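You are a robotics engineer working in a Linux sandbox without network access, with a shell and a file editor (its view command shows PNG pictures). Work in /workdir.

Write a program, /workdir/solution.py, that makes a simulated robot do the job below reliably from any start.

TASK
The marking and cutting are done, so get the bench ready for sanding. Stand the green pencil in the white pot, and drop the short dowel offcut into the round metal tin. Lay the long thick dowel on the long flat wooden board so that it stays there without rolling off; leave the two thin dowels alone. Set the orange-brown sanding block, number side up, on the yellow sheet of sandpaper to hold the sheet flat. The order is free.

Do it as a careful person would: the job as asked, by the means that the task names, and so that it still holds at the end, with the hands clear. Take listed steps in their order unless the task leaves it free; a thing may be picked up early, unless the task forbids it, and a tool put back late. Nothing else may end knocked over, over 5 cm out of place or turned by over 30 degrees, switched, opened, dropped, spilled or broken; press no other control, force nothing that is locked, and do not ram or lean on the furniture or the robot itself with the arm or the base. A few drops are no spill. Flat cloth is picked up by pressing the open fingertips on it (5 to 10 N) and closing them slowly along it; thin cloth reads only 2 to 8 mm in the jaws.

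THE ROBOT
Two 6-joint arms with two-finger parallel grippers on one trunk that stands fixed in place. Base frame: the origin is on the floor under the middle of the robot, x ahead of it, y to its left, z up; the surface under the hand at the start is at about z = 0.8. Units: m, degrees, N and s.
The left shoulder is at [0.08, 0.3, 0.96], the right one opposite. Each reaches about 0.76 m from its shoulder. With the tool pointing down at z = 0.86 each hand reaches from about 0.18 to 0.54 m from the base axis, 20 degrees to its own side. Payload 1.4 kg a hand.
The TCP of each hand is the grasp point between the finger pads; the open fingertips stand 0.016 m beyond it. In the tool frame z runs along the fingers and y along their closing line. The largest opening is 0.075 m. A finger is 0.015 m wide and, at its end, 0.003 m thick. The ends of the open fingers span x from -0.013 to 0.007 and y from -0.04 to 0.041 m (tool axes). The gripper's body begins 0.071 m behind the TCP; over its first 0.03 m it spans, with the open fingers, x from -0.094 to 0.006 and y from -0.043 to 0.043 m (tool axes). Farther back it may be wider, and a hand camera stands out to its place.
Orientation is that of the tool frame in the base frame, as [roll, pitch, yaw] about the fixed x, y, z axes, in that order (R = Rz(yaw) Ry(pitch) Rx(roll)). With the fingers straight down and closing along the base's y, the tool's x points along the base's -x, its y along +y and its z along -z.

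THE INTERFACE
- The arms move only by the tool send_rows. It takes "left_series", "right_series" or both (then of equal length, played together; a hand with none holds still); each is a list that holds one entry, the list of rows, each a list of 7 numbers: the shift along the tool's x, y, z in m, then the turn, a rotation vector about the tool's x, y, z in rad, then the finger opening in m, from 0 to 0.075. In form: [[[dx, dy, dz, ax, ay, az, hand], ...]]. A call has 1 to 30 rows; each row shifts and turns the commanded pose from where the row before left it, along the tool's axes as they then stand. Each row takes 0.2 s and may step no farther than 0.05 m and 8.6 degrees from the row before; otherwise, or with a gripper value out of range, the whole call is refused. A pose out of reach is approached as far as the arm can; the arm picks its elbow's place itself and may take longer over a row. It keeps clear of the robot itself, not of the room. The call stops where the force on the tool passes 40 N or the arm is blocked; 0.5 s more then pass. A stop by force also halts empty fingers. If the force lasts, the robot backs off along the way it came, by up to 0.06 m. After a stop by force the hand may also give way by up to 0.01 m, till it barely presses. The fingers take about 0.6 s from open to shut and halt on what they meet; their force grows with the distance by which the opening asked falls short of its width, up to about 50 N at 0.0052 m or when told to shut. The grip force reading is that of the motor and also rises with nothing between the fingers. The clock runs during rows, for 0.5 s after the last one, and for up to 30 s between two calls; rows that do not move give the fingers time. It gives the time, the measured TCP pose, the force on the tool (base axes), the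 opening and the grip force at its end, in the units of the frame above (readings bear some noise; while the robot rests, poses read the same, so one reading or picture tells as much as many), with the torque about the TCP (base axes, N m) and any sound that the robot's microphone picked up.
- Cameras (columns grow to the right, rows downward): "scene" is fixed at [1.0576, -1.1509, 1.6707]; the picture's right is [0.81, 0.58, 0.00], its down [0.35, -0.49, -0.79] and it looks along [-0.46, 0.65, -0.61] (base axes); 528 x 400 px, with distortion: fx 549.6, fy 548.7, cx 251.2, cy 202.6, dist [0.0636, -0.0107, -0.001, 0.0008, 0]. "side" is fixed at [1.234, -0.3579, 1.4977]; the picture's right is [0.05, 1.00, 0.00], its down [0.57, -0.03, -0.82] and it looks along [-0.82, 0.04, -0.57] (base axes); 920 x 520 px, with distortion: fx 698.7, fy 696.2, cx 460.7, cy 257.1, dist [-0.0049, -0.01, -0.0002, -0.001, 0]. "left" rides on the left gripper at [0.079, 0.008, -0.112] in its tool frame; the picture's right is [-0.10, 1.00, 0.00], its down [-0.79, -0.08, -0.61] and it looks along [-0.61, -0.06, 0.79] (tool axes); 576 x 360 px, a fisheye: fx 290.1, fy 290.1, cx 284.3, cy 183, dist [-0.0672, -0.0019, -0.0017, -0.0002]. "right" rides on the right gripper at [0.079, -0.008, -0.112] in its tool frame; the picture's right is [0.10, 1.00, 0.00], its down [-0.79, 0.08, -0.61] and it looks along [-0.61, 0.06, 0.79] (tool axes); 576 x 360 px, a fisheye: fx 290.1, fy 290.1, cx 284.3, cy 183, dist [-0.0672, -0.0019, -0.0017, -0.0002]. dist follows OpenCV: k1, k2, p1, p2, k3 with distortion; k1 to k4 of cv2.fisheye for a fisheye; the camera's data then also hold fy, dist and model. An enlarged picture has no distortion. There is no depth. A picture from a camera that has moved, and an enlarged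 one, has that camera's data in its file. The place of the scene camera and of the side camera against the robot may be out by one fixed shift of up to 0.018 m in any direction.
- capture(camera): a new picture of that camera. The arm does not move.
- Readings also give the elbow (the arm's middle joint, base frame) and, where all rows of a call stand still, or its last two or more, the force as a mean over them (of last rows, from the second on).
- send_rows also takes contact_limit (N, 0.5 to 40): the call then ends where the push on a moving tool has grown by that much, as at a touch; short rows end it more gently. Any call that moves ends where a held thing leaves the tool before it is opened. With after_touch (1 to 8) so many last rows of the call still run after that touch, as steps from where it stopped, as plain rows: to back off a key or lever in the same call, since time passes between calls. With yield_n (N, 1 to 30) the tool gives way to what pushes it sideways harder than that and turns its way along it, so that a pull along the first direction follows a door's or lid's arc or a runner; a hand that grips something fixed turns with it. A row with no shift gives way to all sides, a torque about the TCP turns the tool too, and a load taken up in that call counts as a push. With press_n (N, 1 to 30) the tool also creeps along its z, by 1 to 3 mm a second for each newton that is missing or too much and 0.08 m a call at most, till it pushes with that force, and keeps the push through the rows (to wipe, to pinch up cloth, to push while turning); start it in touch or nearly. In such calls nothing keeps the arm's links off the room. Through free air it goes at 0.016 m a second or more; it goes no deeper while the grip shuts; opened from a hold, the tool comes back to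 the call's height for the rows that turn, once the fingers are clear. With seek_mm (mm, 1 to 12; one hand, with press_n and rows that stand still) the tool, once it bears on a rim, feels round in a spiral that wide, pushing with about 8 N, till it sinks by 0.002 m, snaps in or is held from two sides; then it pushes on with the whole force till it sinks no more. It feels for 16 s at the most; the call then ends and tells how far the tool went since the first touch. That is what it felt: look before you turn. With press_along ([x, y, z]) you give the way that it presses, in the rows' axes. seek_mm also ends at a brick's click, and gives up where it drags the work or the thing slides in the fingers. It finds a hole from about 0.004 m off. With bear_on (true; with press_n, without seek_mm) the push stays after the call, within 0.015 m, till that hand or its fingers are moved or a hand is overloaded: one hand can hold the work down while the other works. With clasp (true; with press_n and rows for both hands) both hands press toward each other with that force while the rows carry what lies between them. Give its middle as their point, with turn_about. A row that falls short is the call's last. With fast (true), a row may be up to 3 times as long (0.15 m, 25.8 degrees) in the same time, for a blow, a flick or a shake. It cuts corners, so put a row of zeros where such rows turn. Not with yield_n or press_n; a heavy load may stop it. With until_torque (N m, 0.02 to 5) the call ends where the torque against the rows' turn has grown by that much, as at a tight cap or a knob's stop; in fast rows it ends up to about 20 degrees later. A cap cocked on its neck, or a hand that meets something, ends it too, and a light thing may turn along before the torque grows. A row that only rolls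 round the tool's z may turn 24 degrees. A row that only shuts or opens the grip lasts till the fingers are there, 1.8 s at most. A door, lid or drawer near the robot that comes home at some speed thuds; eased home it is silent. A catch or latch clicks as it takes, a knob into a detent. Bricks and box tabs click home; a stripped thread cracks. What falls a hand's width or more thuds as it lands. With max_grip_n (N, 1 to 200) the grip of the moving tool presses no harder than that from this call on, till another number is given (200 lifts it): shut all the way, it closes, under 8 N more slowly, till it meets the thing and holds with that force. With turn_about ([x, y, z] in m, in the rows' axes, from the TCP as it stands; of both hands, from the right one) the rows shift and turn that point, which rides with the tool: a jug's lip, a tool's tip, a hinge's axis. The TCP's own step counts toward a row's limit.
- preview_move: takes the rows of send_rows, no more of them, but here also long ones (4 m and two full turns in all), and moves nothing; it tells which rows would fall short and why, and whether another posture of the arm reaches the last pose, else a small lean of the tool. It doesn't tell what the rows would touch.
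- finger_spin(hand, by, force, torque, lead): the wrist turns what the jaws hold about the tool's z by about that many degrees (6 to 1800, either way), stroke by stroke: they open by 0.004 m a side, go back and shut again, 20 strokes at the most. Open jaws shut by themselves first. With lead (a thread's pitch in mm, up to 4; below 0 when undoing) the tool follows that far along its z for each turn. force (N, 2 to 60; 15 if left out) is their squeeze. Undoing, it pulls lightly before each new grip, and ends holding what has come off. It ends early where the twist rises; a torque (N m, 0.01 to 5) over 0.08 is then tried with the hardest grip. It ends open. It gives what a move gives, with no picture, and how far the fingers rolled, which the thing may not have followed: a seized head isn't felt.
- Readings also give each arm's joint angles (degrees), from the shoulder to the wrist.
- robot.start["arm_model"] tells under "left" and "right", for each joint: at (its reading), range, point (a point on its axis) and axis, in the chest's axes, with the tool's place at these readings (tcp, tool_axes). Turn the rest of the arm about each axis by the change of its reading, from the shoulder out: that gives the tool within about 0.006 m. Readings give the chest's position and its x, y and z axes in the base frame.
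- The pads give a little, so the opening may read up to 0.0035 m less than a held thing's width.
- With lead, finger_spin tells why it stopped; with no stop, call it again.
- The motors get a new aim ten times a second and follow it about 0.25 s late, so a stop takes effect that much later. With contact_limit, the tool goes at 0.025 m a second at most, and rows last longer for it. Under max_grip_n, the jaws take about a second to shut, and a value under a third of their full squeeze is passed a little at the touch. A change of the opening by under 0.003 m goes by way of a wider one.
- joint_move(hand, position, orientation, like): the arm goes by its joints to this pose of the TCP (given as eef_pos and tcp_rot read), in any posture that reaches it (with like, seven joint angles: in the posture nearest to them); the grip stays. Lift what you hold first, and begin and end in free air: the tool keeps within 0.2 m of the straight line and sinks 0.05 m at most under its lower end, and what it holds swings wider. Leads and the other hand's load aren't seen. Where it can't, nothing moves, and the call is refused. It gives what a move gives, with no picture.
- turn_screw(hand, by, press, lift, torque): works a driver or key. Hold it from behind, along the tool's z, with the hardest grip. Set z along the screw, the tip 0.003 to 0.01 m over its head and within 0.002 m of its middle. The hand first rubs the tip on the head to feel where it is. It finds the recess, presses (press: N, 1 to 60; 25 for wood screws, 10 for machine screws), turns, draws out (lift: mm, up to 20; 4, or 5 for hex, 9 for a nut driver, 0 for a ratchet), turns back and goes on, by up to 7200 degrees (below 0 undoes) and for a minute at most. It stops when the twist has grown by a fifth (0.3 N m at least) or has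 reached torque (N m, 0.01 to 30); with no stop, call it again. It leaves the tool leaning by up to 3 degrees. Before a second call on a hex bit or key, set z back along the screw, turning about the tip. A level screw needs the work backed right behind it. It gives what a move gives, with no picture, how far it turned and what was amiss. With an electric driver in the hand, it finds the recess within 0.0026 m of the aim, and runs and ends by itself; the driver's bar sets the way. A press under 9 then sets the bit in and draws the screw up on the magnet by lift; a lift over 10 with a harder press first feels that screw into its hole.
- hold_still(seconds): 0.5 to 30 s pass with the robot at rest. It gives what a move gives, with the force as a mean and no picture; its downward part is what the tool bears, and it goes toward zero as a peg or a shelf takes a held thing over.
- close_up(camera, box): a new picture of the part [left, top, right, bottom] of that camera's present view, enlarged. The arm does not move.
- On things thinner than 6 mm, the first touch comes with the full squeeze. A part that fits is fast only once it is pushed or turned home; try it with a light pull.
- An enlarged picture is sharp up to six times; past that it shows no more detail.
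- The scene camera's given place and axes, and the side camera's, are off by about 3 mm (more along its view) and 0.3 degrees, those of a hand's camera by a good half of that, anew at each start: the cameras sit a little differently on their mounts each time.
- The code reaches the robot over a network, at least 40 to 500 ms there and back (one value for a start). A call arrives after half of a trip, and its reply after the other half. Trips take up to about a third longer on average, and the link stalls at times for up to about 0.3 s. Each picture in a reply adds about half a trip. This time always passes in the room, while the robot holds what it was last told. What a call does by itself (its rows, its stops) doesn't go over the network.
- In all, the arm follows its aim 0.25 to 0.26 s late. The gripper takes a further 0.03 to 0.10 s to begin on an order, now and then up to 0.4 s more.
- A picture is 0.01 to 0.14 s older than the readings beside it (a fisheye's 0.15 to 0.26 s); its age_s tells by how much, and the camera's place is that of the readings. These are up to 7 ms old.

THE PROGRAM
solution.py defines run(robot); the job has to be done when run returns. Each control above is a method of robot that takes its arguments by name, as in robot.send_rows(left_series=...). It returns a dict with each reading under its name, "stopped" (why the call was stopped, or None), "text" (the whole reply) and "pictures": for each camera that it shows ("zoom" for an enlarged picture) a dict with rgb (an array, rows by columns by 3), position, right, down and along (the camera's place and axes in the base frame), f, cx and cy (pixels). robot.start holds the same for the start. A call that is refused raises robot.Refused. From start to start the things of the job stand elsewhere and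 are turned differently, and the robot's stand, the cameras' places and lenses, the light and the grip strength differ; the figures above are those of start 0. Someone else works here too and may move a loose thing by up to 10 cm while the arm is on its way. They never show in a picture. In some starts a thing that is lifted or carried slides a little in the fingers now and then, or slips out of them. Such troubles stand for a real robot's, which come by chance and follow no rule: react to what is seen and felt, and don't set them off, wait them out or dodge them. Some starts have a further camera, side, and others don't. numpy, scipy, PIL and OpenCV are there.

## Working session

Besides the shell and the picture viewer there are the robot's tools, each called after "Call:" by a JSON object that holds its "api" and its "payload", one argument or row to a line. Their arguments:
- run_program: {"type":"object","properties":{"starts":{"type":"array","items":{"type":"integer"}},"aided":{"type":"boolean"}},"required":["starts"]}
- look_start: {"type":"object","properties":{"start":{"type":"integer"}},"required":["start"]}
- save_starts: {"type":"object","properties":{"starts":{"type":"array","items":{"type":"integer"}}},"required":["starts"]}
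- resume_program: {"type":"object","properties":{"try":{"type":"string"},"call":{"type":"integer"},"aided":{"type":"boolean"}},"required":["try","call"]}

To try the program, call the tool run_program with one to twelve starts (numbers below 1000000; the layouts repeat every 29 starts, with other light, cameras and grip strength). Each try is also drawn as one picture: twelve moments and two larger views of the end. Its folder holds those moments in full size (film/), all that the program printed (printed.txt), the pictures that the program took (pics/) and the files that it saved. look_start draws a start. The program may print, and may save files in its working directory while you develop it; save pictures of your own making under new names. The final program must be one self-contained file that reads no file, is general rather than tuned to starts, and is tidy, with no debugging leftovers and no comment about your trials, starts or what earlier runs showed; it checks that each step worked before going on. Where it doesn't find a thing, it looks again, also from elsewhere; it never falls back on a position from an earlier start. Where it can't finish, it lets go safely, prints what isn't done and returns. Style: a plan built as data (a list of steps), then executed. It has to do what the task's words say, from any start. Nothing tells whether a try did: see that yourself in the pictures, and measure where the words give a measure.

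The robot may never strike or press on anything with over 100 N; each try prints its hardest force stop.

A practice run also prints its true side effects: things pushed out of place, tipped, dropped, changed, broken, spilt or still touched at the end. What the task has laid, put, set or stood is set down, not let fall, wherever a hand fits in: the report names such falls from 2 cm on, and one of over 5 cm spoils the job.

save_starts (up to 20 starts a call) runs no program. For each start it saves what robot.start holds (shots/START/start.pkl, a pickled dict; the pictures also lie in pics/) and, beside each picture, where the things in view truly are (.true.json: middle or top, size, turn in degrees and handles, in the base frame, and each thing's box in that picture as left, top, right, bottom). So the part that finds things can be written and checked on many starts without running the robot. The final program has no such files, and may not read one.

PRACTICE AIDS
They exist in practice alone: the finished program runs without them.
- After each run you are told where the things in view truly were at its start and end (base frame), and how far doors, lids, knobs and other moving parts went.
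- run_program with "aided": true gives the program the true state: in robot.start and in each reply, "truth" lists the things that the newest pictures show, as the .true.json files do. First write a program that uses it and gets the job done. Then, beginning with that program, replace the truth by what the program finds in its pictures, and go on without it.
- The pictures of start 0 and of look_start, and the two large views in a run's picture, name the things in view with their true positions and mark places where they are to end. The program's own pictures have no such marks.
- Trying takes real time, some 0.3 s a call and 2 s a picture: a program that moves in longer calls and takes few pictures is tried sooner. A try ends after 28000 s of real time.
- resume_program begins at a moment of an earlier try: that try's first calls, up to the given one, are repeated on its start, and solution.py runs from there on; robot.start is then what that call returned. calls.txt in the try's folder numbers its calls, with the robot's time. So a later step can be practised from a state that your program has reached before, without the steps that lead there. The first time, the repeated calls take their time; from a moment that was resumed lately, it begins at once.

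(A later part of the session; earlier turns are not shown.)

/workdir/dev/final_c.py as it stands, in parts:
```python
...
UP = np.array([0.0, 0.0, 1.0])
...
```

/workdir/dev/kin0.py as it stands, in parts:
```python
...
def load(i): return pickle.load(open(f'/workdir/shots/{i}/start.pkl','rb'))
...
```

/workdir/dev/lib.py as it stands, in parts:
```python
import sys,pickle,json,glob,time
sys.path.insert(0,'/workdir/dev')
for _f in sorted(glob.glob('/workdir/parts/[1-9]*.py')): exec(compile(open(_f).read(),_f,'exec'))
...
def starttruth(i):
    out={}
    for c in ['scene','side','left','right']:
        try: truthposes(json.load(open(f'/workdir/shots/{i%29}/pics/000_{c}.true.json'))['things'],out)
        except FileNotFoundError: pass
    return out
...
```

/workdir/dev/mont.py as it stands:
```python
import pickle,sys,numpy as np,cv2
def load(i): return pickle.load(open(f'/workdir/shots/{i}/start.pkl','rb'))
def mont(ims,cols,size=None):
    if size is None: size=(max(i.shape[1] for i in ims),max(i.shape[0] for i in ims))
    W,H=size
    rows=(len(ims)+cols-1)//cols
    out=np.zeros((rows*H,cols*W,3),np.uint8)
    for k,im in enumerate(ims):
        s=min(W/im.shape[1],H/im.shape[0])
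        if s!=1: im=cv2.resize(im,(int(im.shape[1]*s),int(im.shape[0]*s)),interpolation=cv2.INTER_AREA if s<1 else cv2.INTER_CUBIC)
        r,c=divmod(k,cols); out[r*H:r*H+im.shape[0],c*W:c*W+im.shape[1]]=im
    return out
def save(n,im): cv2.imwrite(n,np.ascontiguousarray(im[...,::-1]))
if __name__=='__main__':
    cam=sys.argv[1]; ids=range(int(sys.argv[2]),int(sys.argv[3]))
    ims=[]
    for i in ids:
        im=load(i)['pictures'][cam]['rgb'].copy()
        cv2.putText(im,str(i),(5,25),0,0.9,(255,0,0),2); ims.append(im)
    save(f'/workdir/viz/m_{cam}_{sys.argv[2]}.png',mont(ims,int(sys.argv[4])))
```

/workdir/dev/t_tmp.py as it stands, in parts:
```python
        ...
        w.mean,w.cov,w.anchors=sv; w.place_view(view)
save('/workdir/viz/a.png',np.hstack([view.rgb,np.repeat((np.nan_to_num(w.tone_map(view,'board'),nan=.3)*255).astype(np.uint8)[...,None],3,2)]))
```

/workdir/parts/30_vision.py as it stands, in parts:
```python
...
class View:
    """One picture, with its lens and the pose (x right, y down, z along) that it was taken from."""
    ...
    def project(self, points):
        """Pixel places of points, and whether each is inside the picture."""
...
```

Call:
{"api": "run_program", "payload": {
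  "starts": [357,368,369,370,371,372,373,374,375,376,377,378]
}}

```text
start 357: the program ran to its end; ended at 386 s after 206 calls; force stops 0; side effects: none; picture: runs/046_start357/film.png
truly, at the start (base frame, m): pencil middle [0.457, -0.264, 0.804], turned 76.0 degrees; pen pot middle [0.528, -0.622, 0.85], turned 133.0 degrees; dowel end middle [0.636, -0.506, 0.815], turned -145.0 degrees; scrap tin middle [0.586, -0.388, 0.835], turned -111.0 degrees; thick four-spot dowel middle [0.4, -0.33, 0.816], turned 90.0 degrees; backer board top top [0.281, -0.332, 0.838], turned 93.0 degrees; coarse sanding block middle [0.532, 0.08, 0.816], turned 26.0 degrees; sandpaper sheet middle [0.52, -0.11, 0.8], its own corners [[0.599, -0.154, 0.8], [0.579, -0.041, 0.8], [0.441, -0.065, 0.8], [0.461, -0.179, 0.8]], 100% lying open; tape measure middle [0.29, 0.32, 0.833], turned 110.0 degrees; backer board middle [0.281, -0.332, 0.819], turned 93.0 degrees; sander switch middle [0.401, 0.507, 0.887], slid to 0.0 (shut 0.0, open 0.016); palm sander middle [0.365, 0.524, 0.867], turned 164.0 degrees; fine sanding block middle [0.65, 0.33, 0.816], turned 82.0 degrees; battery pack middle [0.289, 0.568, 0.885], turned 162.0 degrees; thin dowel middle [0.697, -0.24, 0.808], turned 90.0 degrees; thin dowel middle [0.736, -0.27, 0.808], turned 90.0 degrees
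truly, at the end (base frame, m): pencil middle [0.509, -0.626, 0.883], turned 177.0 degrees; pen pot middle [0.528, -0.622, 0.85], turned 133.0 degrees; dowel end middle [0.578, -0.382, 0.819], turned -153.0 degrees; scrap tin middle [0.586, -0.388, 0.835], turned -111.0 degrees; thick four-spot dowel middle [0.281, -0.331, 0.854], turned 93.0 degrees; backer board top top [0.281, -0.332, 0.838], turned 93.0 degrees; coarse sanding block middle [0.522, -0.109, 0.816], turned 9.0 degrees; sandpaper sheet middle [0.522, -0.109, 0.8], its own corners [[0.601, -0.154, 0.8], [0.582, -0.041, 0.8], [0.444, -0.064, 0.801], [0.463, -0.178, 0.8]], 100% lying open; tape measure middle [0.29, 0.32, 0.833], turned 110.0 degrees; backer board middle [0.281, -0.332, 0.819], turned 93.0 degrees; sander switch middle [0.401, 0.507, 0.887], slid to 0.0 (shut 0.0, open 0.016); palm sander middle [0.365, 0.524, 0.867], turned 164.0 degrees; battery pack middle [0.289, 0.568, 0.885], turned 162.0 degrees; fine sanding block middle [0.65, 0.33, 0.816], turned 82.0 degrees
truly, parts that move: sander switch slides from 0 (shut) to 16 (open) mm: 0 at the start, 0 to 0 on the way, 0 at the end; drill direction switch slides from -6 (shut) to 6 (open) mm: 6 at the start, 6 to 6 on the way, 6 at the end; spare bar clamp release lever turns from 0 (shut) to 22 (open) degrees: -0 at the start, -0 to -0 on the way, -0 at the end; drill speed switch slides from 0 (shut) to 14 (open) mm: 0 at the start, 0 to 0 on the way, 0 at the end; drill trigger slides from 0 (shut) to 10 (open) mm: -0 at the start, -0 to -0 on the way, -0 at the end
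While trying to drop the offcut into the tin: the fingers missed the offcut
The bench is ready for sanding.

start 368: the program ran to its end; ended at 430 s after 203 calls; force stops 0; side effects: none; picture: runs/046_start368/film.png
truly, at the start (base frame, m): pencil middle [0.503, -0.363, 0.804], turned -103.0 degrees; pen pot middle [0.582, -0.701, 0.85], turned 92.0 degrees; dowel end middle [0.544, -0.49, 0.815], turned 163.0 degrees; scrap tin middle [0.639, -0.335, 0.835], turned 37.0 degrees; thick four-spot dowel middle [0.45, -0.38, 0.816], turned 90.0 degrees; backer board top top [0.331, -0.382, 0.838], turned 93.0 degrees; coarse sanding block middle [0.471, 0.091, 0.816], turned 137.0 degrees; sandpaper sheet middle [0.57, -0.16, 0.8], its own corners [[0.649, -0.204, 0.8], [0.629, -0.091, 0.8], [0.491, -0.115, 0.8], [0.511, -0.229, 0.8]], 100% lying open; tape measure middle [0.34, 0.27, 0.833], turned 110.0 degrees; sander switch middle [0.451, 0.457, 0.887], slid to 0.0 (shut 0.0, open 0.016); palm sander middle [0.415, 0.474, 0.867], turned 164.0 degrees; battery pack middle [0.339, 0.518, 0.885], turned 162.0 degrees; backer board middle [0.331, -0.382, 0.819], turned 93.0 degrees; fine sanding block middle [0.7, 0.28, 0.816], turned 82.0 degrees; cordless drill middle [0.399, -0.908, 0.936], turned -62.0 degrees; battery pack middle [0.398, -0.906, 0.823], turned -62.0 degrees
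truly, at the end (base frame, m): pencil middle [0.576, -0.683, 0.883], turned 108.0 degrees; pen pot middle [0.582, -0.701, 0.85], turned 92.0 degrees; dowel end middle [0.649, -0.334, 0.819], turned -64.0 degrees; scrap tin middle [0.639, -0.335, 0.835], turned 37.0 degrees; thick four-spot dowel middle [0.331, -0.384, 0.854], turned 93.0 degrees; backer board top top [0.331, -0.382, 0.838], turned 93.0 degrees; coarse sanding block middle [0.567, -0.159, 0.816], turned 9.0 degrees; sandpaper sheet middle [0.57, -0.16, 0.8], its own corners [[0.649, -0.205, 0.8], [0.629, -0.091, 0.8], [0.491, -0.116, 0.801], [0.511, -0.229, 0.8]], 100% lying open; tape measure middle [0.34, 0.27, 0.833], turned 110.0 degrees; backer board middle [0.331, -0.382, 0.819], turned 93.0 degrees; sander switch middle [0.451, 0.457, 0.887], slid to 0.0 (shut 0.0, open 0.016); battery pack middle [0.339, 0.518, 0.885], turned 162.0 degrees; palm sander middle [0.415, 0.474, 0.867], turned 164.0 degrees
truly, parts that move: sander switch slides from 0 (shut) to 16 (open) mm: 0 at the start, 0 to 0 on the way, 0 at the end; drill direction switch slides from -6 (shut) to 6 (open) mm: 6 at the start, 6 to 6 on the way, 6 at the end; drill trigger slides from 0 (shut) to 10 (open) mm: -0 at the start, -0 to -0 on the way, -0 at the end; spare bar clamp release lever turns from 0 (shut) to 22 (open) degrees: -0 at the start, -0 to -0 on the way, -0 at the end; drill speed switch slides from 0 (shut) to 14 (open) mm: 0 at the start, 0 to 0 on the way, 0 at the end
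The bench is ready for sanding.

start 369: the program ran to its end; ended at 355 s after 190 calls; force stops 0; side effects: none; picture: runs/046_start369/film.png
truly, at the start (base frame, m): pencil middle [0.47, -0.41, 0.804], turned 90.0 degrees; pen pot middle [0.492, -0.68, 0.85], turned 8.0 degrees; dowel end middle [0.601, -0.494, 0.815], turned -54.0 degrees; scrap tin middle [0.539, -0.326, 0.835], turned -87.0 degrees; thick four-spot dowel middle [0.4, -0.38, 0.816], turned 90.0 degrees; backer board top top [0.281, -0.382, 0.838], turned 93.0 degrees; coarse sanding block middle [0.584, -0.006, 0.816], turned -142.0 degrees; sandpaper sheet middle [0.52, -0.16, 0.8], its own corners [[0.599, -0.204, 0.8], [0.579, -0.091, 0.8], [0.441, -0.115, 0.8], [0.461, -0.229, 0.8]], 100% lying open; tape measure middle [0.29, 0.27, 0.833], turned 110.0 degrees; backer board middle [0.281, -0.382, 0.819], turned 93.0 degrees; sander switch middle [0.401, 0.457, 0.887], slid to 0.0 (shut 0.0, open 0.016); palm sander middle [0.365, 0.474, 0.867], turned 164.0 degrees; battery pack middle [0.289, 0.518, 0.885], turned 162.0 degrees; fine sanding block middle [0.65, 0.28, 0.816], turned 82.0 degrees; thin dowel middle [0.697, -0.29, 0.808], turned 90.0 degrees; thin dowel middle [0.736, -0.32, 0.808], turned 90.0 degrees
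truly, at the end (base frame, m): pencil middle [0.478, -0.668, 0.882], turned -49.0 degrees; pen pot middle [0.492, -0.68, 0.85], turned 8.0 degrees; dowel end middle [0.518, -0.343, 0.819], turned -39.0 degrees; scrap tin middle [0.539, -0.326, 0.835], turned -87.0 degrees; thick four-spot dowel middle [0.28, -0.381, 0.854], turned 93.0 degrees; backer board top top [0.281, -0.382, 0.838], turned 93.0 degrees; coarse sanding block middle [0.52, -0.161, 0.816], turned -170.0 degrees; sandpaper sheet middle [0.52, -0.16, 0.8], its own corners [[0.599, -0.205, 0.8], [0.579, -0.091, 0.8], [0.441, -0.115, 0.801], [0.461, -0.229, 0.8]], 100% lying open; tape measure middle [0.29, 0.27, 0.833], turned 110.0 degrees; sander switch middle [0.401, 0.457, 0.887], slid to 0.0 (shut 0.0, open 0.016); backer board middle [0.281, -0.382, 0.819], turned 93.0 degrees; palm sander middle [0.365, 0.474, 0.867], turned 164.0 degrees; battery pack middle [0.289, 0.518, 0.885], turned 162.0 degrees; fine sanding block middle [0.65, 0.28, 0.816], turned 82.0 degrees
truly, parts that move: sander switch slides from 0 (shut) to 16 (open) mm: 0 at the start, 0 to 0 on the way, 0 at the end; drill speed switch slides from 0 (shut) to 14 (open) mm: 0 at the start, 0 to 0 on the way, 0 at the end; drill direction switch slides from -6 (shut) to 6 (open) mm: 6 at the start, 6 to 6 on the way, 6 at the end; drill trigger slides from 0 (shut) to 10 (open) mm: -0 at the start, -0 to -0 on the way, -0 at the end
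The bench is ready for sanding.

start 370: the program ran to its end; ended at 411 s after 173 calls; force stops 0; side effects: none; picture: runs/046_start370/film.png
truly, at the start (base frame, m): pencil middle [0.479, -0.253, 0.804], turned 90.0 degrees; pen pot middle [0.613, -0.497, 0.85], turned -21.0 degrees; dowel end middle [0.586, -0.383, 0.815], turned 29.0 degrees; scrap tin middle [0.562, -0.216, 0.835], turned 3.0 degrees; thick four-spot dowel middle [0.4, -0.23, 0.816], turned 90.0 degrees; backer board top top [0.281, -0.232, 0.838], turned 93.0 degrees; coarse sanding block middle [0.571, 0.179, 0.816], turned 29.0 degrees; sandpaper sheet middle [0.52, -0.01, 0.8], its own corners [[0.599, -0.054, 0.8], [0.579, 0.059, 0.8], [0.441, 0.035, 0.8], [0.461, -0.079, 0.8]], 100% lying open; backer board middle [0.281, -0.232, 0.819], turned 93.0 degrees; tape measure middle [0.29, 0.42, 0.833], turned 110.0 degrees; fine sanding block middle [0.65, 0.43, 0.816], turned 82.0 degrees; sander switch middle [0.401, 0.607, 0.887], slid to 0.0 (shut 0.0, open 0.016); palm sander middle [0.365, 0.624, 0.867], turned 164.0 degrees; thin dowel middle [0.697, -0.14, 0.808], turned 90.0 degrees; thin dowel middle [0.736, -0.17, 0.808], turned 90.0 degrees; battery pack middle [0.289, 0.668, 0.885], turned 162.0 degrees
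truly, at the end (base frame, m): pencil middle [0.596, -0.49, 0.882], turned -25.0 degrees; pen pot middle [0.613, -0.497, 0.85], turned -21.0 degrees; dowel end middle [0.577, -0.237, 0.82], turned 49.0 degrees; scrap tin middle [0.562, -0.216, 0.835], turned 3.0 degrees; thick four-spot dowel middle [0.281, -0.232, 0.854], turned 94.0 degrees; backer board top top [0.281, -0.232, 0.838], turned 93.0 degrees; coarse sanding block middle [0.517, -0.011, 0.816], turned 10.0 degrees; sandpaper sheet middle [0.52, -0.01, 0.8], its own corners [[0.599, -0.055, 0.8], [0.579, 0.059, 0.8], [0.441, 0.034, 0.801], [0.461, -0.079, 0.8]], 100% lying open; backer board middle [0.281, -0.232, 0.819], turned 93.0 degrees; tape measure middle [0.29, 0.42, 0.833], turned 110.0 degrees; sander switch middle [0.401, 0.607, 0.887], slid to 0.0 (shut 0.0, open 0.016); palm sander middle [0.365, 0.624, 0.867], turned 164.0 degrees; battery pack middle [0.289, 0.668, 0.885], turned 162.0 degrees; fine sanding block middle [0.65, 0.43, 0.816], turned 82.0 degrees
truly, parts that move: sander switch slides from 0 (shut) to 16 (open) mm: 0 at the start, 0 to 0 on the way, 0 at the end; drill direction switch slides from -6 (shut) to 6 (open) mm: 6 at the start, 6 to 6 on the way, 6 at the end; drill trigger slides from 0 (shut) to 10 (open) mm: -0 at the start, -0 to -0 on the way, -0 at the end; drill speed switch slides from 0 (shut) to 14 (open) mm: 0 at the start, 0 to 0 on the way, 0 at the end; spare bar clamp release lever turns from 0 (shut) to 22 (open) degrees: -0 at the start, -0 to -0 on the way, -0 at the end; spare bar clamp trigger turns from 0 (shut) to 24 (open) degrees: -0 at the start, -0 to -0 on the way, -0 at the end; spare bar clamp sliding jaw slides from 0 (shut) to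 155 (open) mm: 35 at the start, 35 to 35 on the way, 35 at the end
The bench is ready for sanding.

start 371: the program ran to its end; ended at 431 s after 189 calls; force stops 0; side effects: none; picture: runs/046_start371/film.png
truly, at the start (base frame, m): pencil middle [0.447, -0.324, 0.804], turned 94.0 degrees; pen pot middle [0.571, -0.633, 0.85], turned 103.0 degrees; dowel end middle [0.648, -0.504, 0.815], turned -36.0 degrees; scrap tin middle [0.569, -0.281, 0.835], turned -162.0 degrees; thick four-spot dowel middle [0.4, -0.33, 0.816], turned 90.0 degrees; backer board top top [0.281, -0.332, 0.838], turned 93.0 degrees; coarse sanding block middle [0.467, 0.134, 0.816], turned -17.0 degrees; sandpaper sheet middle [0.52, -0.11, 0.8], its own corners [[0.599, -0.154, 0.8], [0.579, -0.041, 0.8], [0.441, -0.065, 0.8], [0.461, -0.179, 0.8]], 100% lying open; tape measure middle [0.29, 0.32, 0.833], turned 110.0 degrees; backer board middle [0.281, -0.332, 0.819], turned 93.0 degrees; sander switch middle [0.401, 0.507, 0.887], slid to 0.0 (shut 0.0, open 0.016); palm sander middle [0.365, 0.524, 0.867], turned 164.0 degrees; fine sanding block middle [0.65, 0.33, 0.816], turned 82.0 degrees; battery pack middle [0.289, 0.568, 0.885], turned 162.0 degrees; thin dowel middle [0.697, -0.24, 0.808], turned 90.0 degrees; thin dowel middle [0.736, -0.27, 0.808], turned 90.0 degrees
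truly, at the end (base frame, m): pencil middle [0.559, -0.618, 0.884], turned 120.0 degrees; pen pot middle [0.571, -0.633, 0.85], turned 103.0 degrees; dowel end middle [0.553, -0.259, 0.819], turned 51.0 degrees; scrap tin middle [0.569, -0.281, 0.835], turned -162.0 degrees; thick four-spot dowel middle [0.282, -0.333, 0.854], turned 93.0 degrees; backer board top top [0.281, -0.332, 0.838], turned 93.0 degrees; coarse sanding block middle [0.52, -0.106, 0.816], turned -1.0 degrees; sandpaper sheet middle [0.519, -0.11, 0.8], its own corners [[0.598, -0.155, 0.8], [0.579, -0.042, 0.8], [0.441, -0.065, 0.8], [0.46, -0.178, 0.8]], 100% lying open; tape measure middle [0.29, 0.32, 0.833], turned 110.0 degrees; backer board middle [0.281, -0.332, 0.819], turned 93.0 degrees; sander switch middle [0.401, 0.507, 0.887], slid to 0.0 (shut 0.0, open 0.016); palm sander middle [0.365, 0.524, 0.867], turned 164.0 degrees; battery pack middle [0.289, 0.568, 0.885], turned 162.0 degrees; fine sanding block middle [0.65, 0.33, 0.816], turned 82.0 degrees
truly, parts that move: sander switch slides from 0 (shut) to 16 (open) mm: 0 at the start, 0 to 0 on the way, 0 at the end; drill direction switch slides from -6 (shut) to 6 (open) mm: 6 at the start, 6 to 6 on the way, 6 at the end; spare bar clamp release lever turns from 0 (shut) to 22 (open) degrees: -0 at the start, -0 to -0 on the way, -0 at the end; drill speed switch slides from 0 (shut) to 14 (open) mm: 0 at the start, 0 to 0 on the way, 0 at the end; drill trigger slides from 0 (shut) to 10 (open) mm: -0 at the start, -0 to -0 on the way, -0 at the end; spare bar clamp trigger turns from 0 (shut) to 24 (open) degrees: -0 at the start, -0 to -0 on the way, -0 at the end
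The bench is ready for sanding.

start 372: the program ran to its end; ended at 355 s after 181 calls; force stops 0; side effects: none; picture: runs/046_start372/film.png
truly, at the start (base frame, m): pencil middle [0.446, -0.407, 0.804], turned 90.0 degrees; pen pot middle [0.589, -0.602, 0.85], turned -167.0 degrees; dowel end middle [0.579, -0.496, 0.815], turned 11.0 degrees; scrap tin middle [0.555, -0.397, 0.835], turned -11.0 degrees; thick four-spot dowel middle [0.4, -0.38, 0.816], turned 90.0 degrees; backer board top top [0.281, -0.382, 0.838], turned 93.0 degrees; coarse sanding block middle [0.483, 0.062, 0.816], turned 162.0 degrees; sandpaper sheet middle [0.52, -0.16, 0.8], its own corners [[0.599, -0.204, 0.8], [0.579, -0.091, 0.8], [0.441, -0.115, 0.8], [0.461, -0.229, 0.8]], 100% lying open; tape measure middle [0.29, 0.27, 0.833], turned 110.0 degrees; backer board middle [0.281, -0.382, 0.819], turned 93.0 degrees; sander switch middle [0.401, 0.457, 0.887], slid to 0.0 (shut 0.0, open 0.016); palm sander middle [0.365, 0.474, 0.867], turned 164.0 degrees; battery pack middle [0.289, 0.518, 0.885], turned 162.0 degrees; fine sanding block middle [0.65, 0.28, 0.816], turned 82.0 degrees; thin dowel middle [0.697, -0.29, 0.808], turned 90.0 degrees; thin dowel middle [0.736, -0.32, 0.808], turned 90.0 degrees
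truly, at the end (base frame, m): pencil middle [0.591, -0.621, 0.884], turned -102.0 degrees; pen pot middle [0.589, -0.602, 0.85], turned -166.0 degrees; dowel end middle [0.545, -0.371, 0.819], turned -164.0 degrees; scrap tin middle [0.555, -0.397, 0.835], turned -11.0 degrees; thick four-spot dowel middle [0.28, -0.382, 0.854], turned 93.0 degrees; backer board top top [0.281, -0.382, 0.838], turned 93.0 degrees; coarse sanding block middle [0.516, -0.162, 0.816], turned -169.0 degrees; sandpaper sheet middle [0.52, -0.16, 0.8], its own corners [[0.599, -0.205, 0.8], [0.579, -0.091, 0.8], [0.441, -0.116, 0.801], [0.461, -0.229, 0.8]], 100% lying open; tape measure middle [0.29, 0.27, 0.833], turned 110.0 degrees; sander switch middle [0.401, 0.457, 0.887], slid to 0.0 (shut 0.0, open 0.016); backer board middle [0.281, -0.382, 0.819], turned 93.0 degrees; palm sander middle [0.365, 0.474, 0.867], turned 164.0 degrees; battery pack middle [0.289, 0.518, 0.885], turned 162.0 degrees; fine sanding block middle [0.65, 0.28, 0.816], turned 82.0 degrees
truly, parts that move: sander switch slides from 0 (shut) to 16 (open) mm: 0 at the start, 0 to 0 on the way, 0 at the end; drill direction switch slides from -6 (shut) to 6 (open) mm: 6 at the start, 6 to 6 on the way, 6 at the end; drill speed switch slides from 0 (shut) to 14 (open) mm: 0 at the start, 0 to 0 on the way, 0 at the end; spare bar clamp release lever turns from 0 (shut) to 22 (open) degrees: -0 at the start, -0 to -0 on the way, -0 at the end
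The bench is ready for sanding.

start 373: the program ran to its end; ended at 363 s after 183 calls; force stops 0; side effects: none; picture: runs/046_start373/film.png
truly, at the start (base frame, m): pencil middle [0.589, -0.471, 0.804], turned 125.0 degrees; pen pot middle [0.545, -0.627, 0.85], turned 167.0 degrees; dowel end middle [0.683, -0.524, 0.815], turned -128.0 degrees; scrap tin middle [0.561, -0.281, 0.835], turned -73.0 degrees; thick four-spot dowel middle [0.45, -0.33, 0.816], turned 90.0 degrees; backer board top top [0.331, -0.332, 0.838], turned 93.0 degrees; coarse sanding block middle [0.584, 0.035, 0.816], turned -63.0 degrees; sandpaper sheet middle [0.57, -0.11, 0.8], its own corners [[0.649, -0.154, 0.8], [0.629, -0.041, 0.8], [0.491, -0.065, 0.8], [0.511, -0.179, 0.8]], 100% lying open; tape measure middle [0.34, 0.32, 0.833], turned 110.0 degrees; sander switch middle [0.451, 0.507, 0.887], slid to 0.0 (shut 0.0, open 0.016); palm sander middle [0.415, 0.524, 0.867], turned 164.0 degrees; battery pack middle [0.339, 0.568, 0.885], turned 162.0 degrees; fine sanding block middle [0.7, 0.33, 0.816], turned 82.0 degrees; backer board middle [0.331, -0.332, 0.819], turned 93.0 degrees; cordless drill middle [0.399, -0.858, 0.936], turned -62.0 degrees; battery pack middle [0.398, -0.856, 0.823], turned -62.0 degrees
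truly, at the end (base frame, m): pencil middle [0.545, -0.608, 0.883], turned 89.0 degrees; pen pot middle [0.545, -0.627, 0.85], turned 167.0 degrees; dowel end middle [0.554, -0.269, 0.819], turned -154.0 degrees; scrap tin middle [0.561, -0.281, 0.835], turned -73.0 degrees; thick four-spot dowel middle [0.332, -0.332, 0.854], turned 93.0 degrees; backer board top top [0.331, -0.332, 0.838], turned 93.0 degrees; coarse sanding block middle [0.566, -0.109, 0.816], turned -10.0 degrees; sandpaper sheet middle [0.57, -0.11, 0.8], its own corners [[0.649, -0.155, 0.8], [0.629, -0.041, 0.8], [0.491, -0.065, 0.8], [0.511, -0.179, 0.8]], 100% lying open; tape measure middle [0.34, 0.32, 0.833], turned 110.0 degrees; backer board middle [0.331, -0.332, 0.819], turned 93.0 degrees; sander switch middle [0.451, 0.507, 0.887], slid to 0.0 (shut 0.0, open 0.016); battery pack middle [0.339, 0.568, 0.885], turned 162.0 degrees; palm sander middle [0.415, 0.524, 0.867], turned 164.0 degrees
truly, parts that move: sander switch slides from 0 (shut) to 16 (open) mm: 0 at the start, 0 to 0 on the way, 0 at the end; drill direction switch slides from -6 (shut) to 6 (open) mm: 6 at the start, 6 to 6 on the way, 6 at the end; drill trigger slides from 0 (shut) to 10 (open) mm: -0 at the start, -0 to -0 on the way, -0 at the end; spare bar clamp release lever turns from 0 (shut) to 22 (open) degrees: -0 at the start, -0 to -0 on the way, -0 at the end; spare bar clamp trigger turns from 0 (shut) to 24 (open) degrees: -0 at the start, -0 to -0 on the way, -0 at the end; drill speed switch slides from 0 (shut) to 14 (open) mm: 0 at the start, 0 to 0 on the way, 0 at the end
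The bench is ready for sanding.

start 374: the program ran to its end; ended at 433 s after 196 calls; force stops 0; side effects: none; picture: runs/046_start374/film.png
truly, at the start (base frame, m): pencil middle [0.456, -0.341, 0.804], turned 100.0 degrees; pen pot middle [0.501, -0.674, 0.85], turned 143.0 degrees; dowel end middle [0.551, -0.482, 0.815], turned 37.0 degrees; scrap tin middle [0.571, -0.369, 0.835], turned 12.0 degrees; thick four-spot dowel middle [0.387, -0.355, 0.816], turned 91.0 degrees; backer board top top [0.281, -0.382, 0.838], turned 93.0 degrees; coarse sanding block middle [0.568, 0.092, 0.816], turned -151.0 degrees; sandpaper sheet middle [0.52, -0.16, 0.8], its own corners [[0.599, -0.204, 0.8], [0.579, -0.091, 0.8], [0.441, -0.115, 0.8], [0.461, -0.229, 0.8]], 100% lying open; tape measure middle [0.29, 0.27, 0.833], turned 110.0 degrees; sander switch middle [0.401, 0.457, 0.887], slid to 0.0 (shut 0.0, open 0.016); backer board middle [0.281, -0.382, 0.819], turned 93.0 degrees; palm sander middle [0.365, 0.474, 0.867], turned 164.0 degrees; battery pack middle [0.289, 0.518, 0.885], turned 162.0 degrees; fine sanding block middle [0.65, 0.28, 0.816], turned 82.0 degrees; thin dowel middle [0.697, -0.29, 0.808], turned 90.0 degrees; thin dowel middle [0.736, -0.32, 0.808], turned 90.0 degrees
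truly, at the end (base frame, m): pencil middle [0.491, -0.65, 0.89], turned 118.0 degrees; pen pot middle [0.501, -0.674, 0.85], turned 143.0 degrees; dowel end middle [0.57, -0.374, 0.819], turned 3.0 degrees; scrap tin middle [0.571, -0.369, 0.835], turned 11.0 degrees; thick four-spot dowel middle [0.28, -0.38, 0.854], turned 93.0 degrees; backer board top top [0.281, -0.382, 0.838], turned 93.0 degrees; coarse sanding block middle [0.517, -0.161, 0.816], turned 171.0 degrees; sandpaper sheet middle [0.521, -0.145, 0.8], its own corners [[0.599, -0.191, 0.8], [0.582, -0.078, 0.8], [0.444, -0.099, 0.801], [0.461, -0.212, 0.8]], 100% lying open; tape measure middle [0.29, 0.27, 0.833], turned 110.0 degrees; sander switch middle [0.401, 0.457, 0.887], slid to 0.0 (shut 0.0, open 0.016); backer board middle [0.281, -0.382, 0.819], turned 93.0 degrees; palm sander middle [0.365, 0.474, 0.867], turned 164.0 degrees; battery pack middle [0.289, 0.518, 0.885], turned 162.0 degrees; fine sanding block middle [0.65, 0.28, 0.816], turned 82.0 degrees
truly, parts that move: sander switch slides from 0 (shut) to 16 (open) mm: 0 at the start, 0 to 0 on the way, 0 at the end; drill direction switch slides from -6 (shut) to 6 (open) mm: 6 at the start, 6 to 6 on the way, 6 at the end; drill trigger slides from 0 (shut) to 10 (open) mm: -0 at the start, -0 to -0 on the way, -0 at the end; drill speed switch slides from 0 (shut) to 14 (open) mm: 0 at the start, 0 to 0 on the way, 0 at the end
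The bench is ready for sanding.

start 375: the program ran to its end; ended at 384 s after 182 calls; force stops 0; side effects: none; picture: runs/046_start375/film.png
truly, at the start (base frame, m): pencil middle [0.608, -0.507, 0.804], turned 27.0 degrees; pen pot middle [0.543, -0.696, 0.85], turned 75.0 degrees; dowel end middle [0.625, -0.626, 0.815], turned -61.0 degrees; scrap tin middle [0.579, -0.353, 0.835], turned 151.0 degrees; thick four-spot dowel middle [0.45, -0.43, 0.816], turned 90.0 degrees; backer board top top [0.331, -0.432, 0.838], turned 93.0 degrees; coarse sanding block middle [0.609, 0.037, 0.816], turned 79.0 degrees; sandpaper sheet middle [0.57, -0.21, 0.8], its own corners [[0.649, -0.254, 0.8], [0.629, -0.141, 0.8], [0.491, -0.165, 0.8], [0.511, -0.279, 0.8]], 100% lying open; tape measure middle [0.34, 0.22, 0.833], turned 110.0 degrees; sander switch middle [0.451, 0.407, 0.887], slid to 0.0 (shut 0.0, open 0.016); palm sander middle [0.415, 0.424, 0.867], turned 164.0 degrees; battery pack middle [0.339, 0.468, 0.885], turned 162.0 degrees; backer board middle [0.331, -0.432, 0.819], turned 93.0 degrees; fine sanding block middle [0.7, 0.23, 0.816], turned 82.0 degrees; cordless drill middle [0.399, -0.958, 0.936], turned -62.0 degrees; battery pack middle [0.398, -0.956, 0.823], turned -62.0 degrees
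truly, at the end (base frame, m): pencil middle [0.524, -0.698, 0.883], turned -10.0 degrees; pen pot middle [0.543, -0.696, 0.85], turned 75.0 degrees; dowel end middle [0.569, -0.335, 0.819], turned -91.0 degrees; scrap tin middle [0.579, -0.353, 0.835], turned 151.0 degrees; thick four-spot dowel middle [0.33, -0.431, 0.854], turned 93.0 degrees; backer board top top [0.331, -0.432, 0.838], turned 93.0 degrees; coarse sanding block middle [0.565, -0.212, 0.816], turned 31.0 degrees; sandpaper sheet middle [0.57, -0.21, 0.8], its own corners [[0.648, -0.254, 0.8], [0.629, -0.141, 0.8], [0.491, -0.165, 0.801], [0.511, -0.278, 0.8]], 100% lying open; sander switch middle [0.451, 0.407, 0.887], slid to 0.0 (shut 0.0, open 0.016); tape measure middle [0.34, 0.22, 0.833], turned 110.0 degrees; palm sander middle [0.415, 0.424, 0.867], turned 164.0 degrees; backer board middle [0.331, -0.432, 0.819], turned 93.0 degrees
truly, parts that move: sander switch slides from 0 (shut) to 16 (open) mm: 0 at the start, 0 to 0 on the way, 0 at the end; drill direction switch slides from -6 (shut) to 6 (open) mm: 6 at the start, 6 to 6 on the way, 6 at the end; spare bar clamp release lever turns from 0 (shut) to 22 (open) degrees: -0 at the start, -0 to -0 on the way, -0 at the end; spare bar clamp trigger turns from 0 (shut) to 24 (open) degrees: -0 at the start, -0 to -0 on the way, -0 at the end; drill speed switch slides from 0 (shut) to 14 (open) mm: 0 at the start, 0 to 0 on the way, 0 at the end; drill trigger slides from 0 (shut) to 10 (open) mm: -0 at the start, -0 to -0 on the way, -0 at the end
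The bench is ready for sanding.

start 376: the program ran to its end; ended at 463 s after 216 calls; force stops 0; side effects: none; picture: runs/046_start376/film.png
truly, at the start (base frame, m): pencil middle [0.501, -0.429, 0.804], turned 85.0 degrees; pen pot middle [0.644, -0.598, 0.85], turned 96.0 degrees; dowel end middle [0.571, -0.594, 0.815], turned 84.0 degrees; scrap tin middle [0.619, -0.363, 0.835], turned 53.0 degrees; thick four-spot dowel middle [0.45, -0.38, 0.816], turned 90.0 degrees; backer board top top [0.331, -0.382, 0.838], turned 93.0 degrees; coarse sanding block middle [0.526, 0.036, 0.816], turned 90.0 degrees; sandpaper sheet middle [0.57, -0.16, 0.8], its own corners [[0.649, -0.204, 0.8], [0.629, -0.091, 0.8], [0.491, -0.115, 0.8], [0.511, -0.229, 0.8]], 100% lying open; tape measure middle [0.34, 0.27, 0.833], turned 110.0 degrees; sander switch middle [0.451, 0.457, 0.887], slid to 0.0 (shut 0.0, open 0.016); palm sander middle [0.415, 0.474, 0.867], turned 164.0 degrees; battery pack middle [0.339, 0.518, 0.885], turned 162.0 degrees; backer board middle [0.331, -0.382, 0.819], turned 93.0 degrees; fine sanding block middle [0.7, 0.28, 0.816], turned 82.0 degrees; cordless drill middle [0.399, -0.908, 0.936], turned -62.0 degrees; battery pack middle [0.398, -0.906, 0.823], turned -62.0 degrees
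truly, at the end (base frame, m): pencil middle [0.662, -0.6, 0.882], turned 166.0 degrees; pen pot middle [0.644, -0.598, 0.85], turned 96.0 degrees; dowel end middle [0.592, -0.355, 0.82], turned 71.0 degrees; scrap tin middle [0.619, -0.363, 0.835], turned 53.0 degrees; thick four-spot dowel middle [0.332, -0.383, 0.854], turned 93.0 degrees; backer board top top [0.331, -0.382, 0.838], turned 93.0 degrees; coarse sanding block middle [0.571, -0.16, 0.816], turned 10.0 degrees; sandpaper sheet middle [0.571, -0.16, 0.8], its own corners [[0.65, -0.204, 0.8], [0.63, -0.091, 0.8], [0.492, -0.115, 0.801], [0.512, -0.228, 0.8]], 100% lying open; tape measure middle [0.34, 0.27, 0.833], turned 110.0 degrees; backer board middle [0.331, -0.382, 0.819], turned 93.0 degrees; sander switch middle [0.451, 0.457, 0.887], slid to 0.0 (shut 0.0, open 0.016); battery pack middle [0.339, 0.518, 0.885], turned 162.0 degrees; palm sander middle [0.415, 0.474, 0.867], turned 164.0 degrees
truly, parts that move: sander switch slides from 0 (shut) to 16 (open) mm: 0 at the start, 0 to 0 on the way, 0 at the end; drill direction switch slides from -6 (shut) to 6 (open) mm: 6 at the start, 6 to 6 on the way, 6 at the end; spare bar clamp release lever turns from 0 (shut) to 22 (open) degrees: -0 at the start, -0 to -0 on the way, -0 at the end; drill speed switch slides from 0 (shut) to 14 (open) mm: 0 at the start, 0 to 0 on the way, 0 at the end; spare bar clamp trigger turns from 0 (shut) to 24 (open) degrees: -0 at the start, -0 to -0 on the way, -0 at the end
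The bench is ready for sanding.

start 377: the program ran to its end; ended at 358 s after 183 calls; force stops 0; side effects: none; picture: runs/046_start377/film.png
truly, at the start (base frame, m): pencil middle [0.525, -0.286, 0.804], turned -82.0 degrees; pen pot middle [0.561, -0.638, 0.85], turned -158.0 degrees; dowel end middle [0.548, -0.509, 0.815], turned -111.0 degrees; scrap tin middle [0.623, -0.327, 0.835], turned -22.0 degrees; thick four-spot dowel middle [0.45, -0.33, 0.816], turned 90.0 degrees; backer board top top [0.331, -0.332, 0.838], turned 93.0 degrees; coarse sanding block middle [0.553, 0.095, 0.816], turned 18.0 degrees; sandpaper sheet middle [0.57, -0.11, 0.8], its own corners [[0.649, -0.154, 0.8], [0.629, -0.041, 0.8], [0.491, -0.065, 0.8], [0.511, -0.179, 0.8]], 100% lying open; tape measure middle [0.34, 0.32, 0.833], turned 110.0 degrees; sander switch middle [0.451, 0.507, 0.887], slid to 0.0 (shut 0.0, open 0.016); palm sander middle [0.415, 0.524, 0.867], turned 164.0 degrees; battery pack middle [0.339, 0.568, 0.885], turned 162.0 degrees; fine sanding block middle [0.7, 0.33, 0.816], turned 82.0 degrees; cordless drill middle [0.399, -0.858, 0.936], turned -62.0 degrees; battery pack middle [0.398, -0.856, 0.823], turned -62.0 degrees; drill direction switch middle [0.401, -0.85, 0.962], slid to 0.006 (shut -0.006, open 0.006)
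truly, at the end (base frame, m): pencil middle [0.572, -0.652, 0.882], turned 126.0 degrees; pen pot middle [0.561, -0.638, 0.85], turned -158.0 degrees; dowel end middle [0.649, -0.337, 0.82], turned -106.0 degrees; scrap tin middle [0.623, -0.327, 0.835], turned -22.0 degrees; thick four-spot dowel middle [0.331, -0.331, 0.854], turned 93.0 degrees; backer board top top [0.331, -0.332, 0.838], turned 93.0 degrees; coarse sanding block middle [0.568, -0.111, 0.816], turned 10.0 degrees; sandpaper sheet middle [0.57, -0.11, 0.8], its own corners [[0.649, -0.155, 0.8], [0.629, -0.041, 0.8], [0.491, -0.065, 0.801], [0.511, -0.179, 0.8]], 100% lying open; tape measure middle [0.34, 0.32, 0.833], turned 110.0 degrees; backer board middle [0.331, -0.332, 0.819], turned 93.0 degrees; sander switch middle [0.451, 0.507, 0.887], slid to 0.0 (shut 0.0, open 0.016); palm sander middle [0.415, 0.524, 0.867], turned 164.0 degrees
truly, parts that move: sander switch slides from 0 (shut) to 16 (open) mm: 0 at the start, 0 to 0 on the way, 0 at the end; drill direction switch slides from -6 (shut) to 6 (open) mm: 6 at the start, 6 to 6 on the way, 6 at the end; drill trigger slides from 0 (shut) to 10 (open) mm: -0 at the start, -0 to -0 on the way, -0 at the end; drill speed switch slides from 0 (shut) to 14 (open) mm: 0 at the start, 0 to 0 on the way, 0 at the end; spare bar clamp release lever turns from 0 (shut) to 22 (open) degrees: -0 at the start, -0 to -0 on the way, -0 at the end; drill chuck turns from 0 (shut) to 360 (open) degrees: 0 at the start, 0 to 0 on the way, 0 at the end
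The bench is ready for sanding.

start 378: the program ran to its end; ended at 417 s after 176 calls; force stops 0; side effects: none; picture: runs/046_start378/film.png
truly, at the start (base frame, m): pencil middle [0.52, -0.36, 0.804], turned 90.0 degrees; pen pot middle [0.648, -0.51, 0.85], turned -112.0 degrees; dowel end middle [0.67, -0.424, 0.815], turned 175.0 degrees; scrap tin middle [0.62, -0.252, 0.835], turned -135.0 degrees; thick four-spot dowel middle [0.45, -0.33, 0.816], turned 90.0 degrees; backer board top top [0.331, -0.332, 0.838], turned 93.0 degrees; coarse sanding block middle [0.551, 0.134, 0.816], turned 5.0 degrees; sandpaper sheet middle [0.57, -0.11, 0.8], its own corners [[0.649, -0.154, 0.8], [0.629, -0.041, 0.8], [0.491, -0.065, 0.8], [0.511, -0.179, 0.8]], 100% lying open; tape measure middle [0.34, 0.32, 0.833], turned 110.0 degrees; sander switch middle [0.451, 0.507, 0.887], slid to 0.0 (shut 0.0, open 0.016); palm sander middle [0.415, 0.524, 0.867], turned 164.0 degrees; battery pack middle [0.339, 0.568, 0.885], turned 162.0 degrees; cordless drill middle [0.399, -0.858, 0.936], turned -62.0 degrees; battery pack middle [0.398, -0.856, 0.823], turned -62.0 degrees; drill direction switch middle [0.401, -0.85, 0.962], slid to 0.006 (shut -0.006, open 0.006); fine sanding block middle [0.7, 0.33, 0.816], turned 82.0 degrees
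truly, at the end (base frame, m): pencil middle [0.631, -0.516, 0.882], turned 10.0 degrees; pen pot middle [0.648, -0.51, 0.85], turned -113.0 degrees; dowel end middle [0.593, -0.25, 0.82], turned -86.0 degrees; scrap tin middle [0.62, -0.252, 0.835], turned -135.0 degrees; thick four-spot dowel middle [0.332, -0.331, 0.854], turned 93.0 degrees; backer board top top [0.331, -0.332, 0.838], turned 93.0 degrees; coarse sanding block middle [0.566, -0.109, 0.816], turned -21.0 degrees; sandpaper sheet middle [0.57, -0.11, 0.8], its own corners [[0.649, -0.155, 0.8], [0.629, -0.042, 0.8], [0.491, -0.066, 0.8], [0.511, -0.179, 0.8]], 100% lying open; tape measure middle [0.34, 0.32, 0.833], turned 110.0 degrees; backer board middle [0.331, -0.332, 0.819], turned 93.0 degrees; sander switch middle [0.451, 0.507, 0.887], slid to 0.0 (shut 0.0, open 0.016); battery pack middle [0.339, 0.568, 0.885], turned 162.0 degrees; palm sander middle [0.415, 0.524, 0.867], turned 164.0 degrees
truly, parts that move: sander switch slides from 0 (shut) to 16 (open) mm: 0 at the start, 0 to 0 on the way, 0 at the end; drill direction switch slides from -6 (shut) to 6 (open) mm: 6 at the start, 6 to 6 on the way, 6 at the end; drill trigger slides from 0 (shut) to 10 (open) mm: -0 at the start, -0 to -0 on the way, -0 at the end
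The bench is ready for sanding.
```

```bash
cd /workdir; cat dev/n1.txt | grep -v "s ok *$"; wc -l < dev/n1.txt; pgrep -f "python3 t_sv2" | wc -l; ls runs/046_start374/pics/*.png | tail -8 | xargs -n1 basename | tr '\n' ' '; python3 - <<'E'
import cv2,glob,numpy as np,json,sys
sys.path.insert(0,'/workdir/dev')
from lib import *
rows=[]
for i in (374,357,375):
    T=starttruth(i); ims=[]
    for c in ('scene','side'):
        f=sorted(glob.glob(f'/workdir/runs/046_start{i}/pics/*_{c}.json'))[-1]; pic=json.load(open(f)); pic['rgb']=cv2.imread(f[:-5]+'.png')[...,::-1].copy(); v=View(c,pic)
        P=np.array([T['pot'].p+UP*.14,T['pot'].p-[0,.1,0],T['sheet'].p+[0,.15,0],T['board'].p+[0,.4,0],T['board'].p-[0,.4,0],T['tin'].p+[.1,0,0]]); uv,_=v.project(P); lo=np.maximum(uv.min(0)-15,0).astype(int); hi=(uv.max(0)+15).astype(int)
        im=pic['rgb'][lo[1]:hi[1],lo[0]:hi[0]]; s=min(500/im.shape[1],330/im.shape[0]); im=cv2.resize(im,None,fx=s,fy=s,interpolation=cv2.INTER_CUBIC); k=np.zeros((331,501,3),np.uint8); k[:im.shape[0],:im.shape[1]]=im; cv2.putText(k,f'{i} {f.split("/")[-1][:-5]}',(5,20),0,.6,(255,255,0),2); ims.append(k)
    rows.append(np.vstack(ims))
save('/workdir/viz/a.png',np.hstack(rows))
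E
```

```text
241 6 31s ok  le:dowel:80
266 6 23s off [-3.3  5.5] pen 5 pot 4 off 1 tin 1 dow 1 boa 1 blo 19!!! she 1  
36
0
212_scene.png 214_scene.png 216_scene.png 217_scene.png 219_scene.png 221_scene.png 222_scene.png 223_scene.png 
```

View /workdir/viz/a.png

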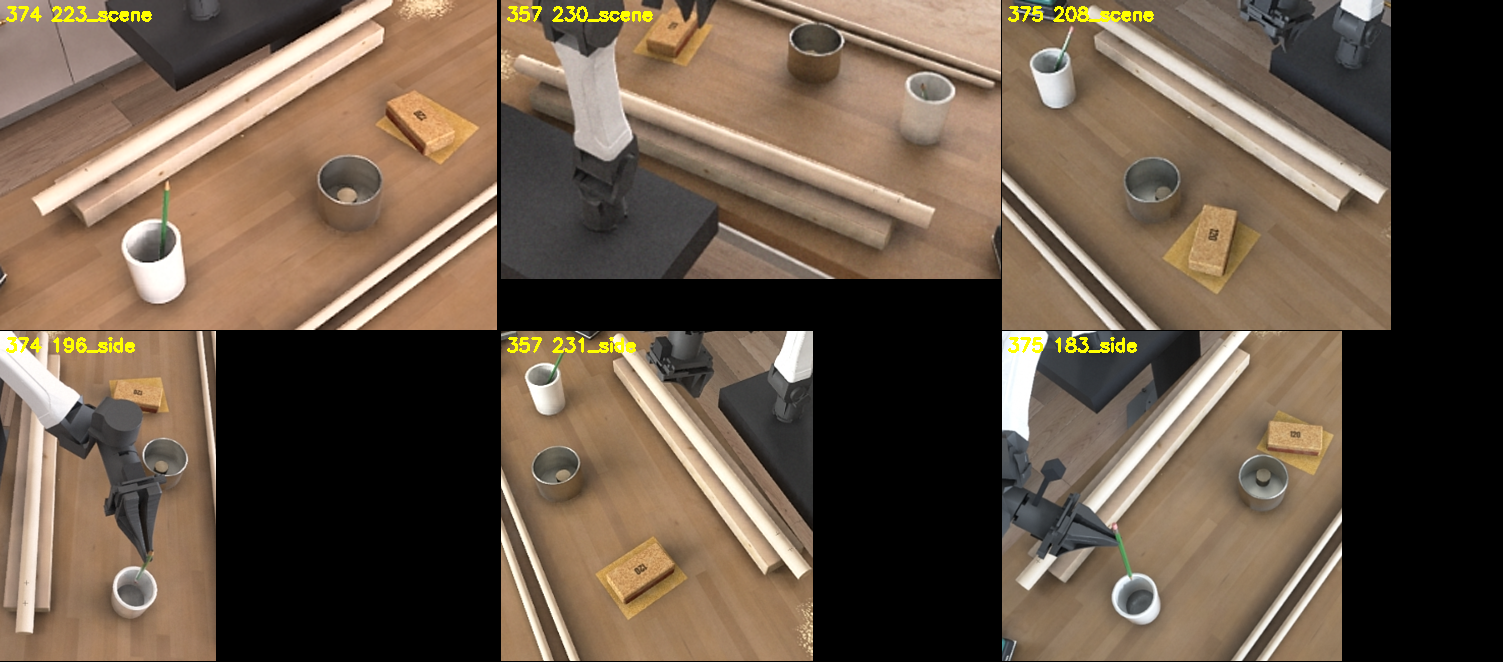

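```bash
cd /workdir && cmp solution.py dev/final_c.py && echo same && wc -l solution.py && python3 -m pyflakes solution.py 2>&1 | head; grep -nE "open\(|imwrite|imread|pickle|truth|\.save\(|DEBUG|debug|start [0-9]|trial|earlier run" solution.py; grep -nE "^(import|from) " solution.py
```

```text
same
1856 solution.py
python3.13: No module named pyflakes
8:import copy
9:import itertools
10:from collections import namedtuple
12:import cv2
13:import numpy as np
14:from scipy.spatial import ConvexHull
15:from scipy.spatial.transform import Rotation
```

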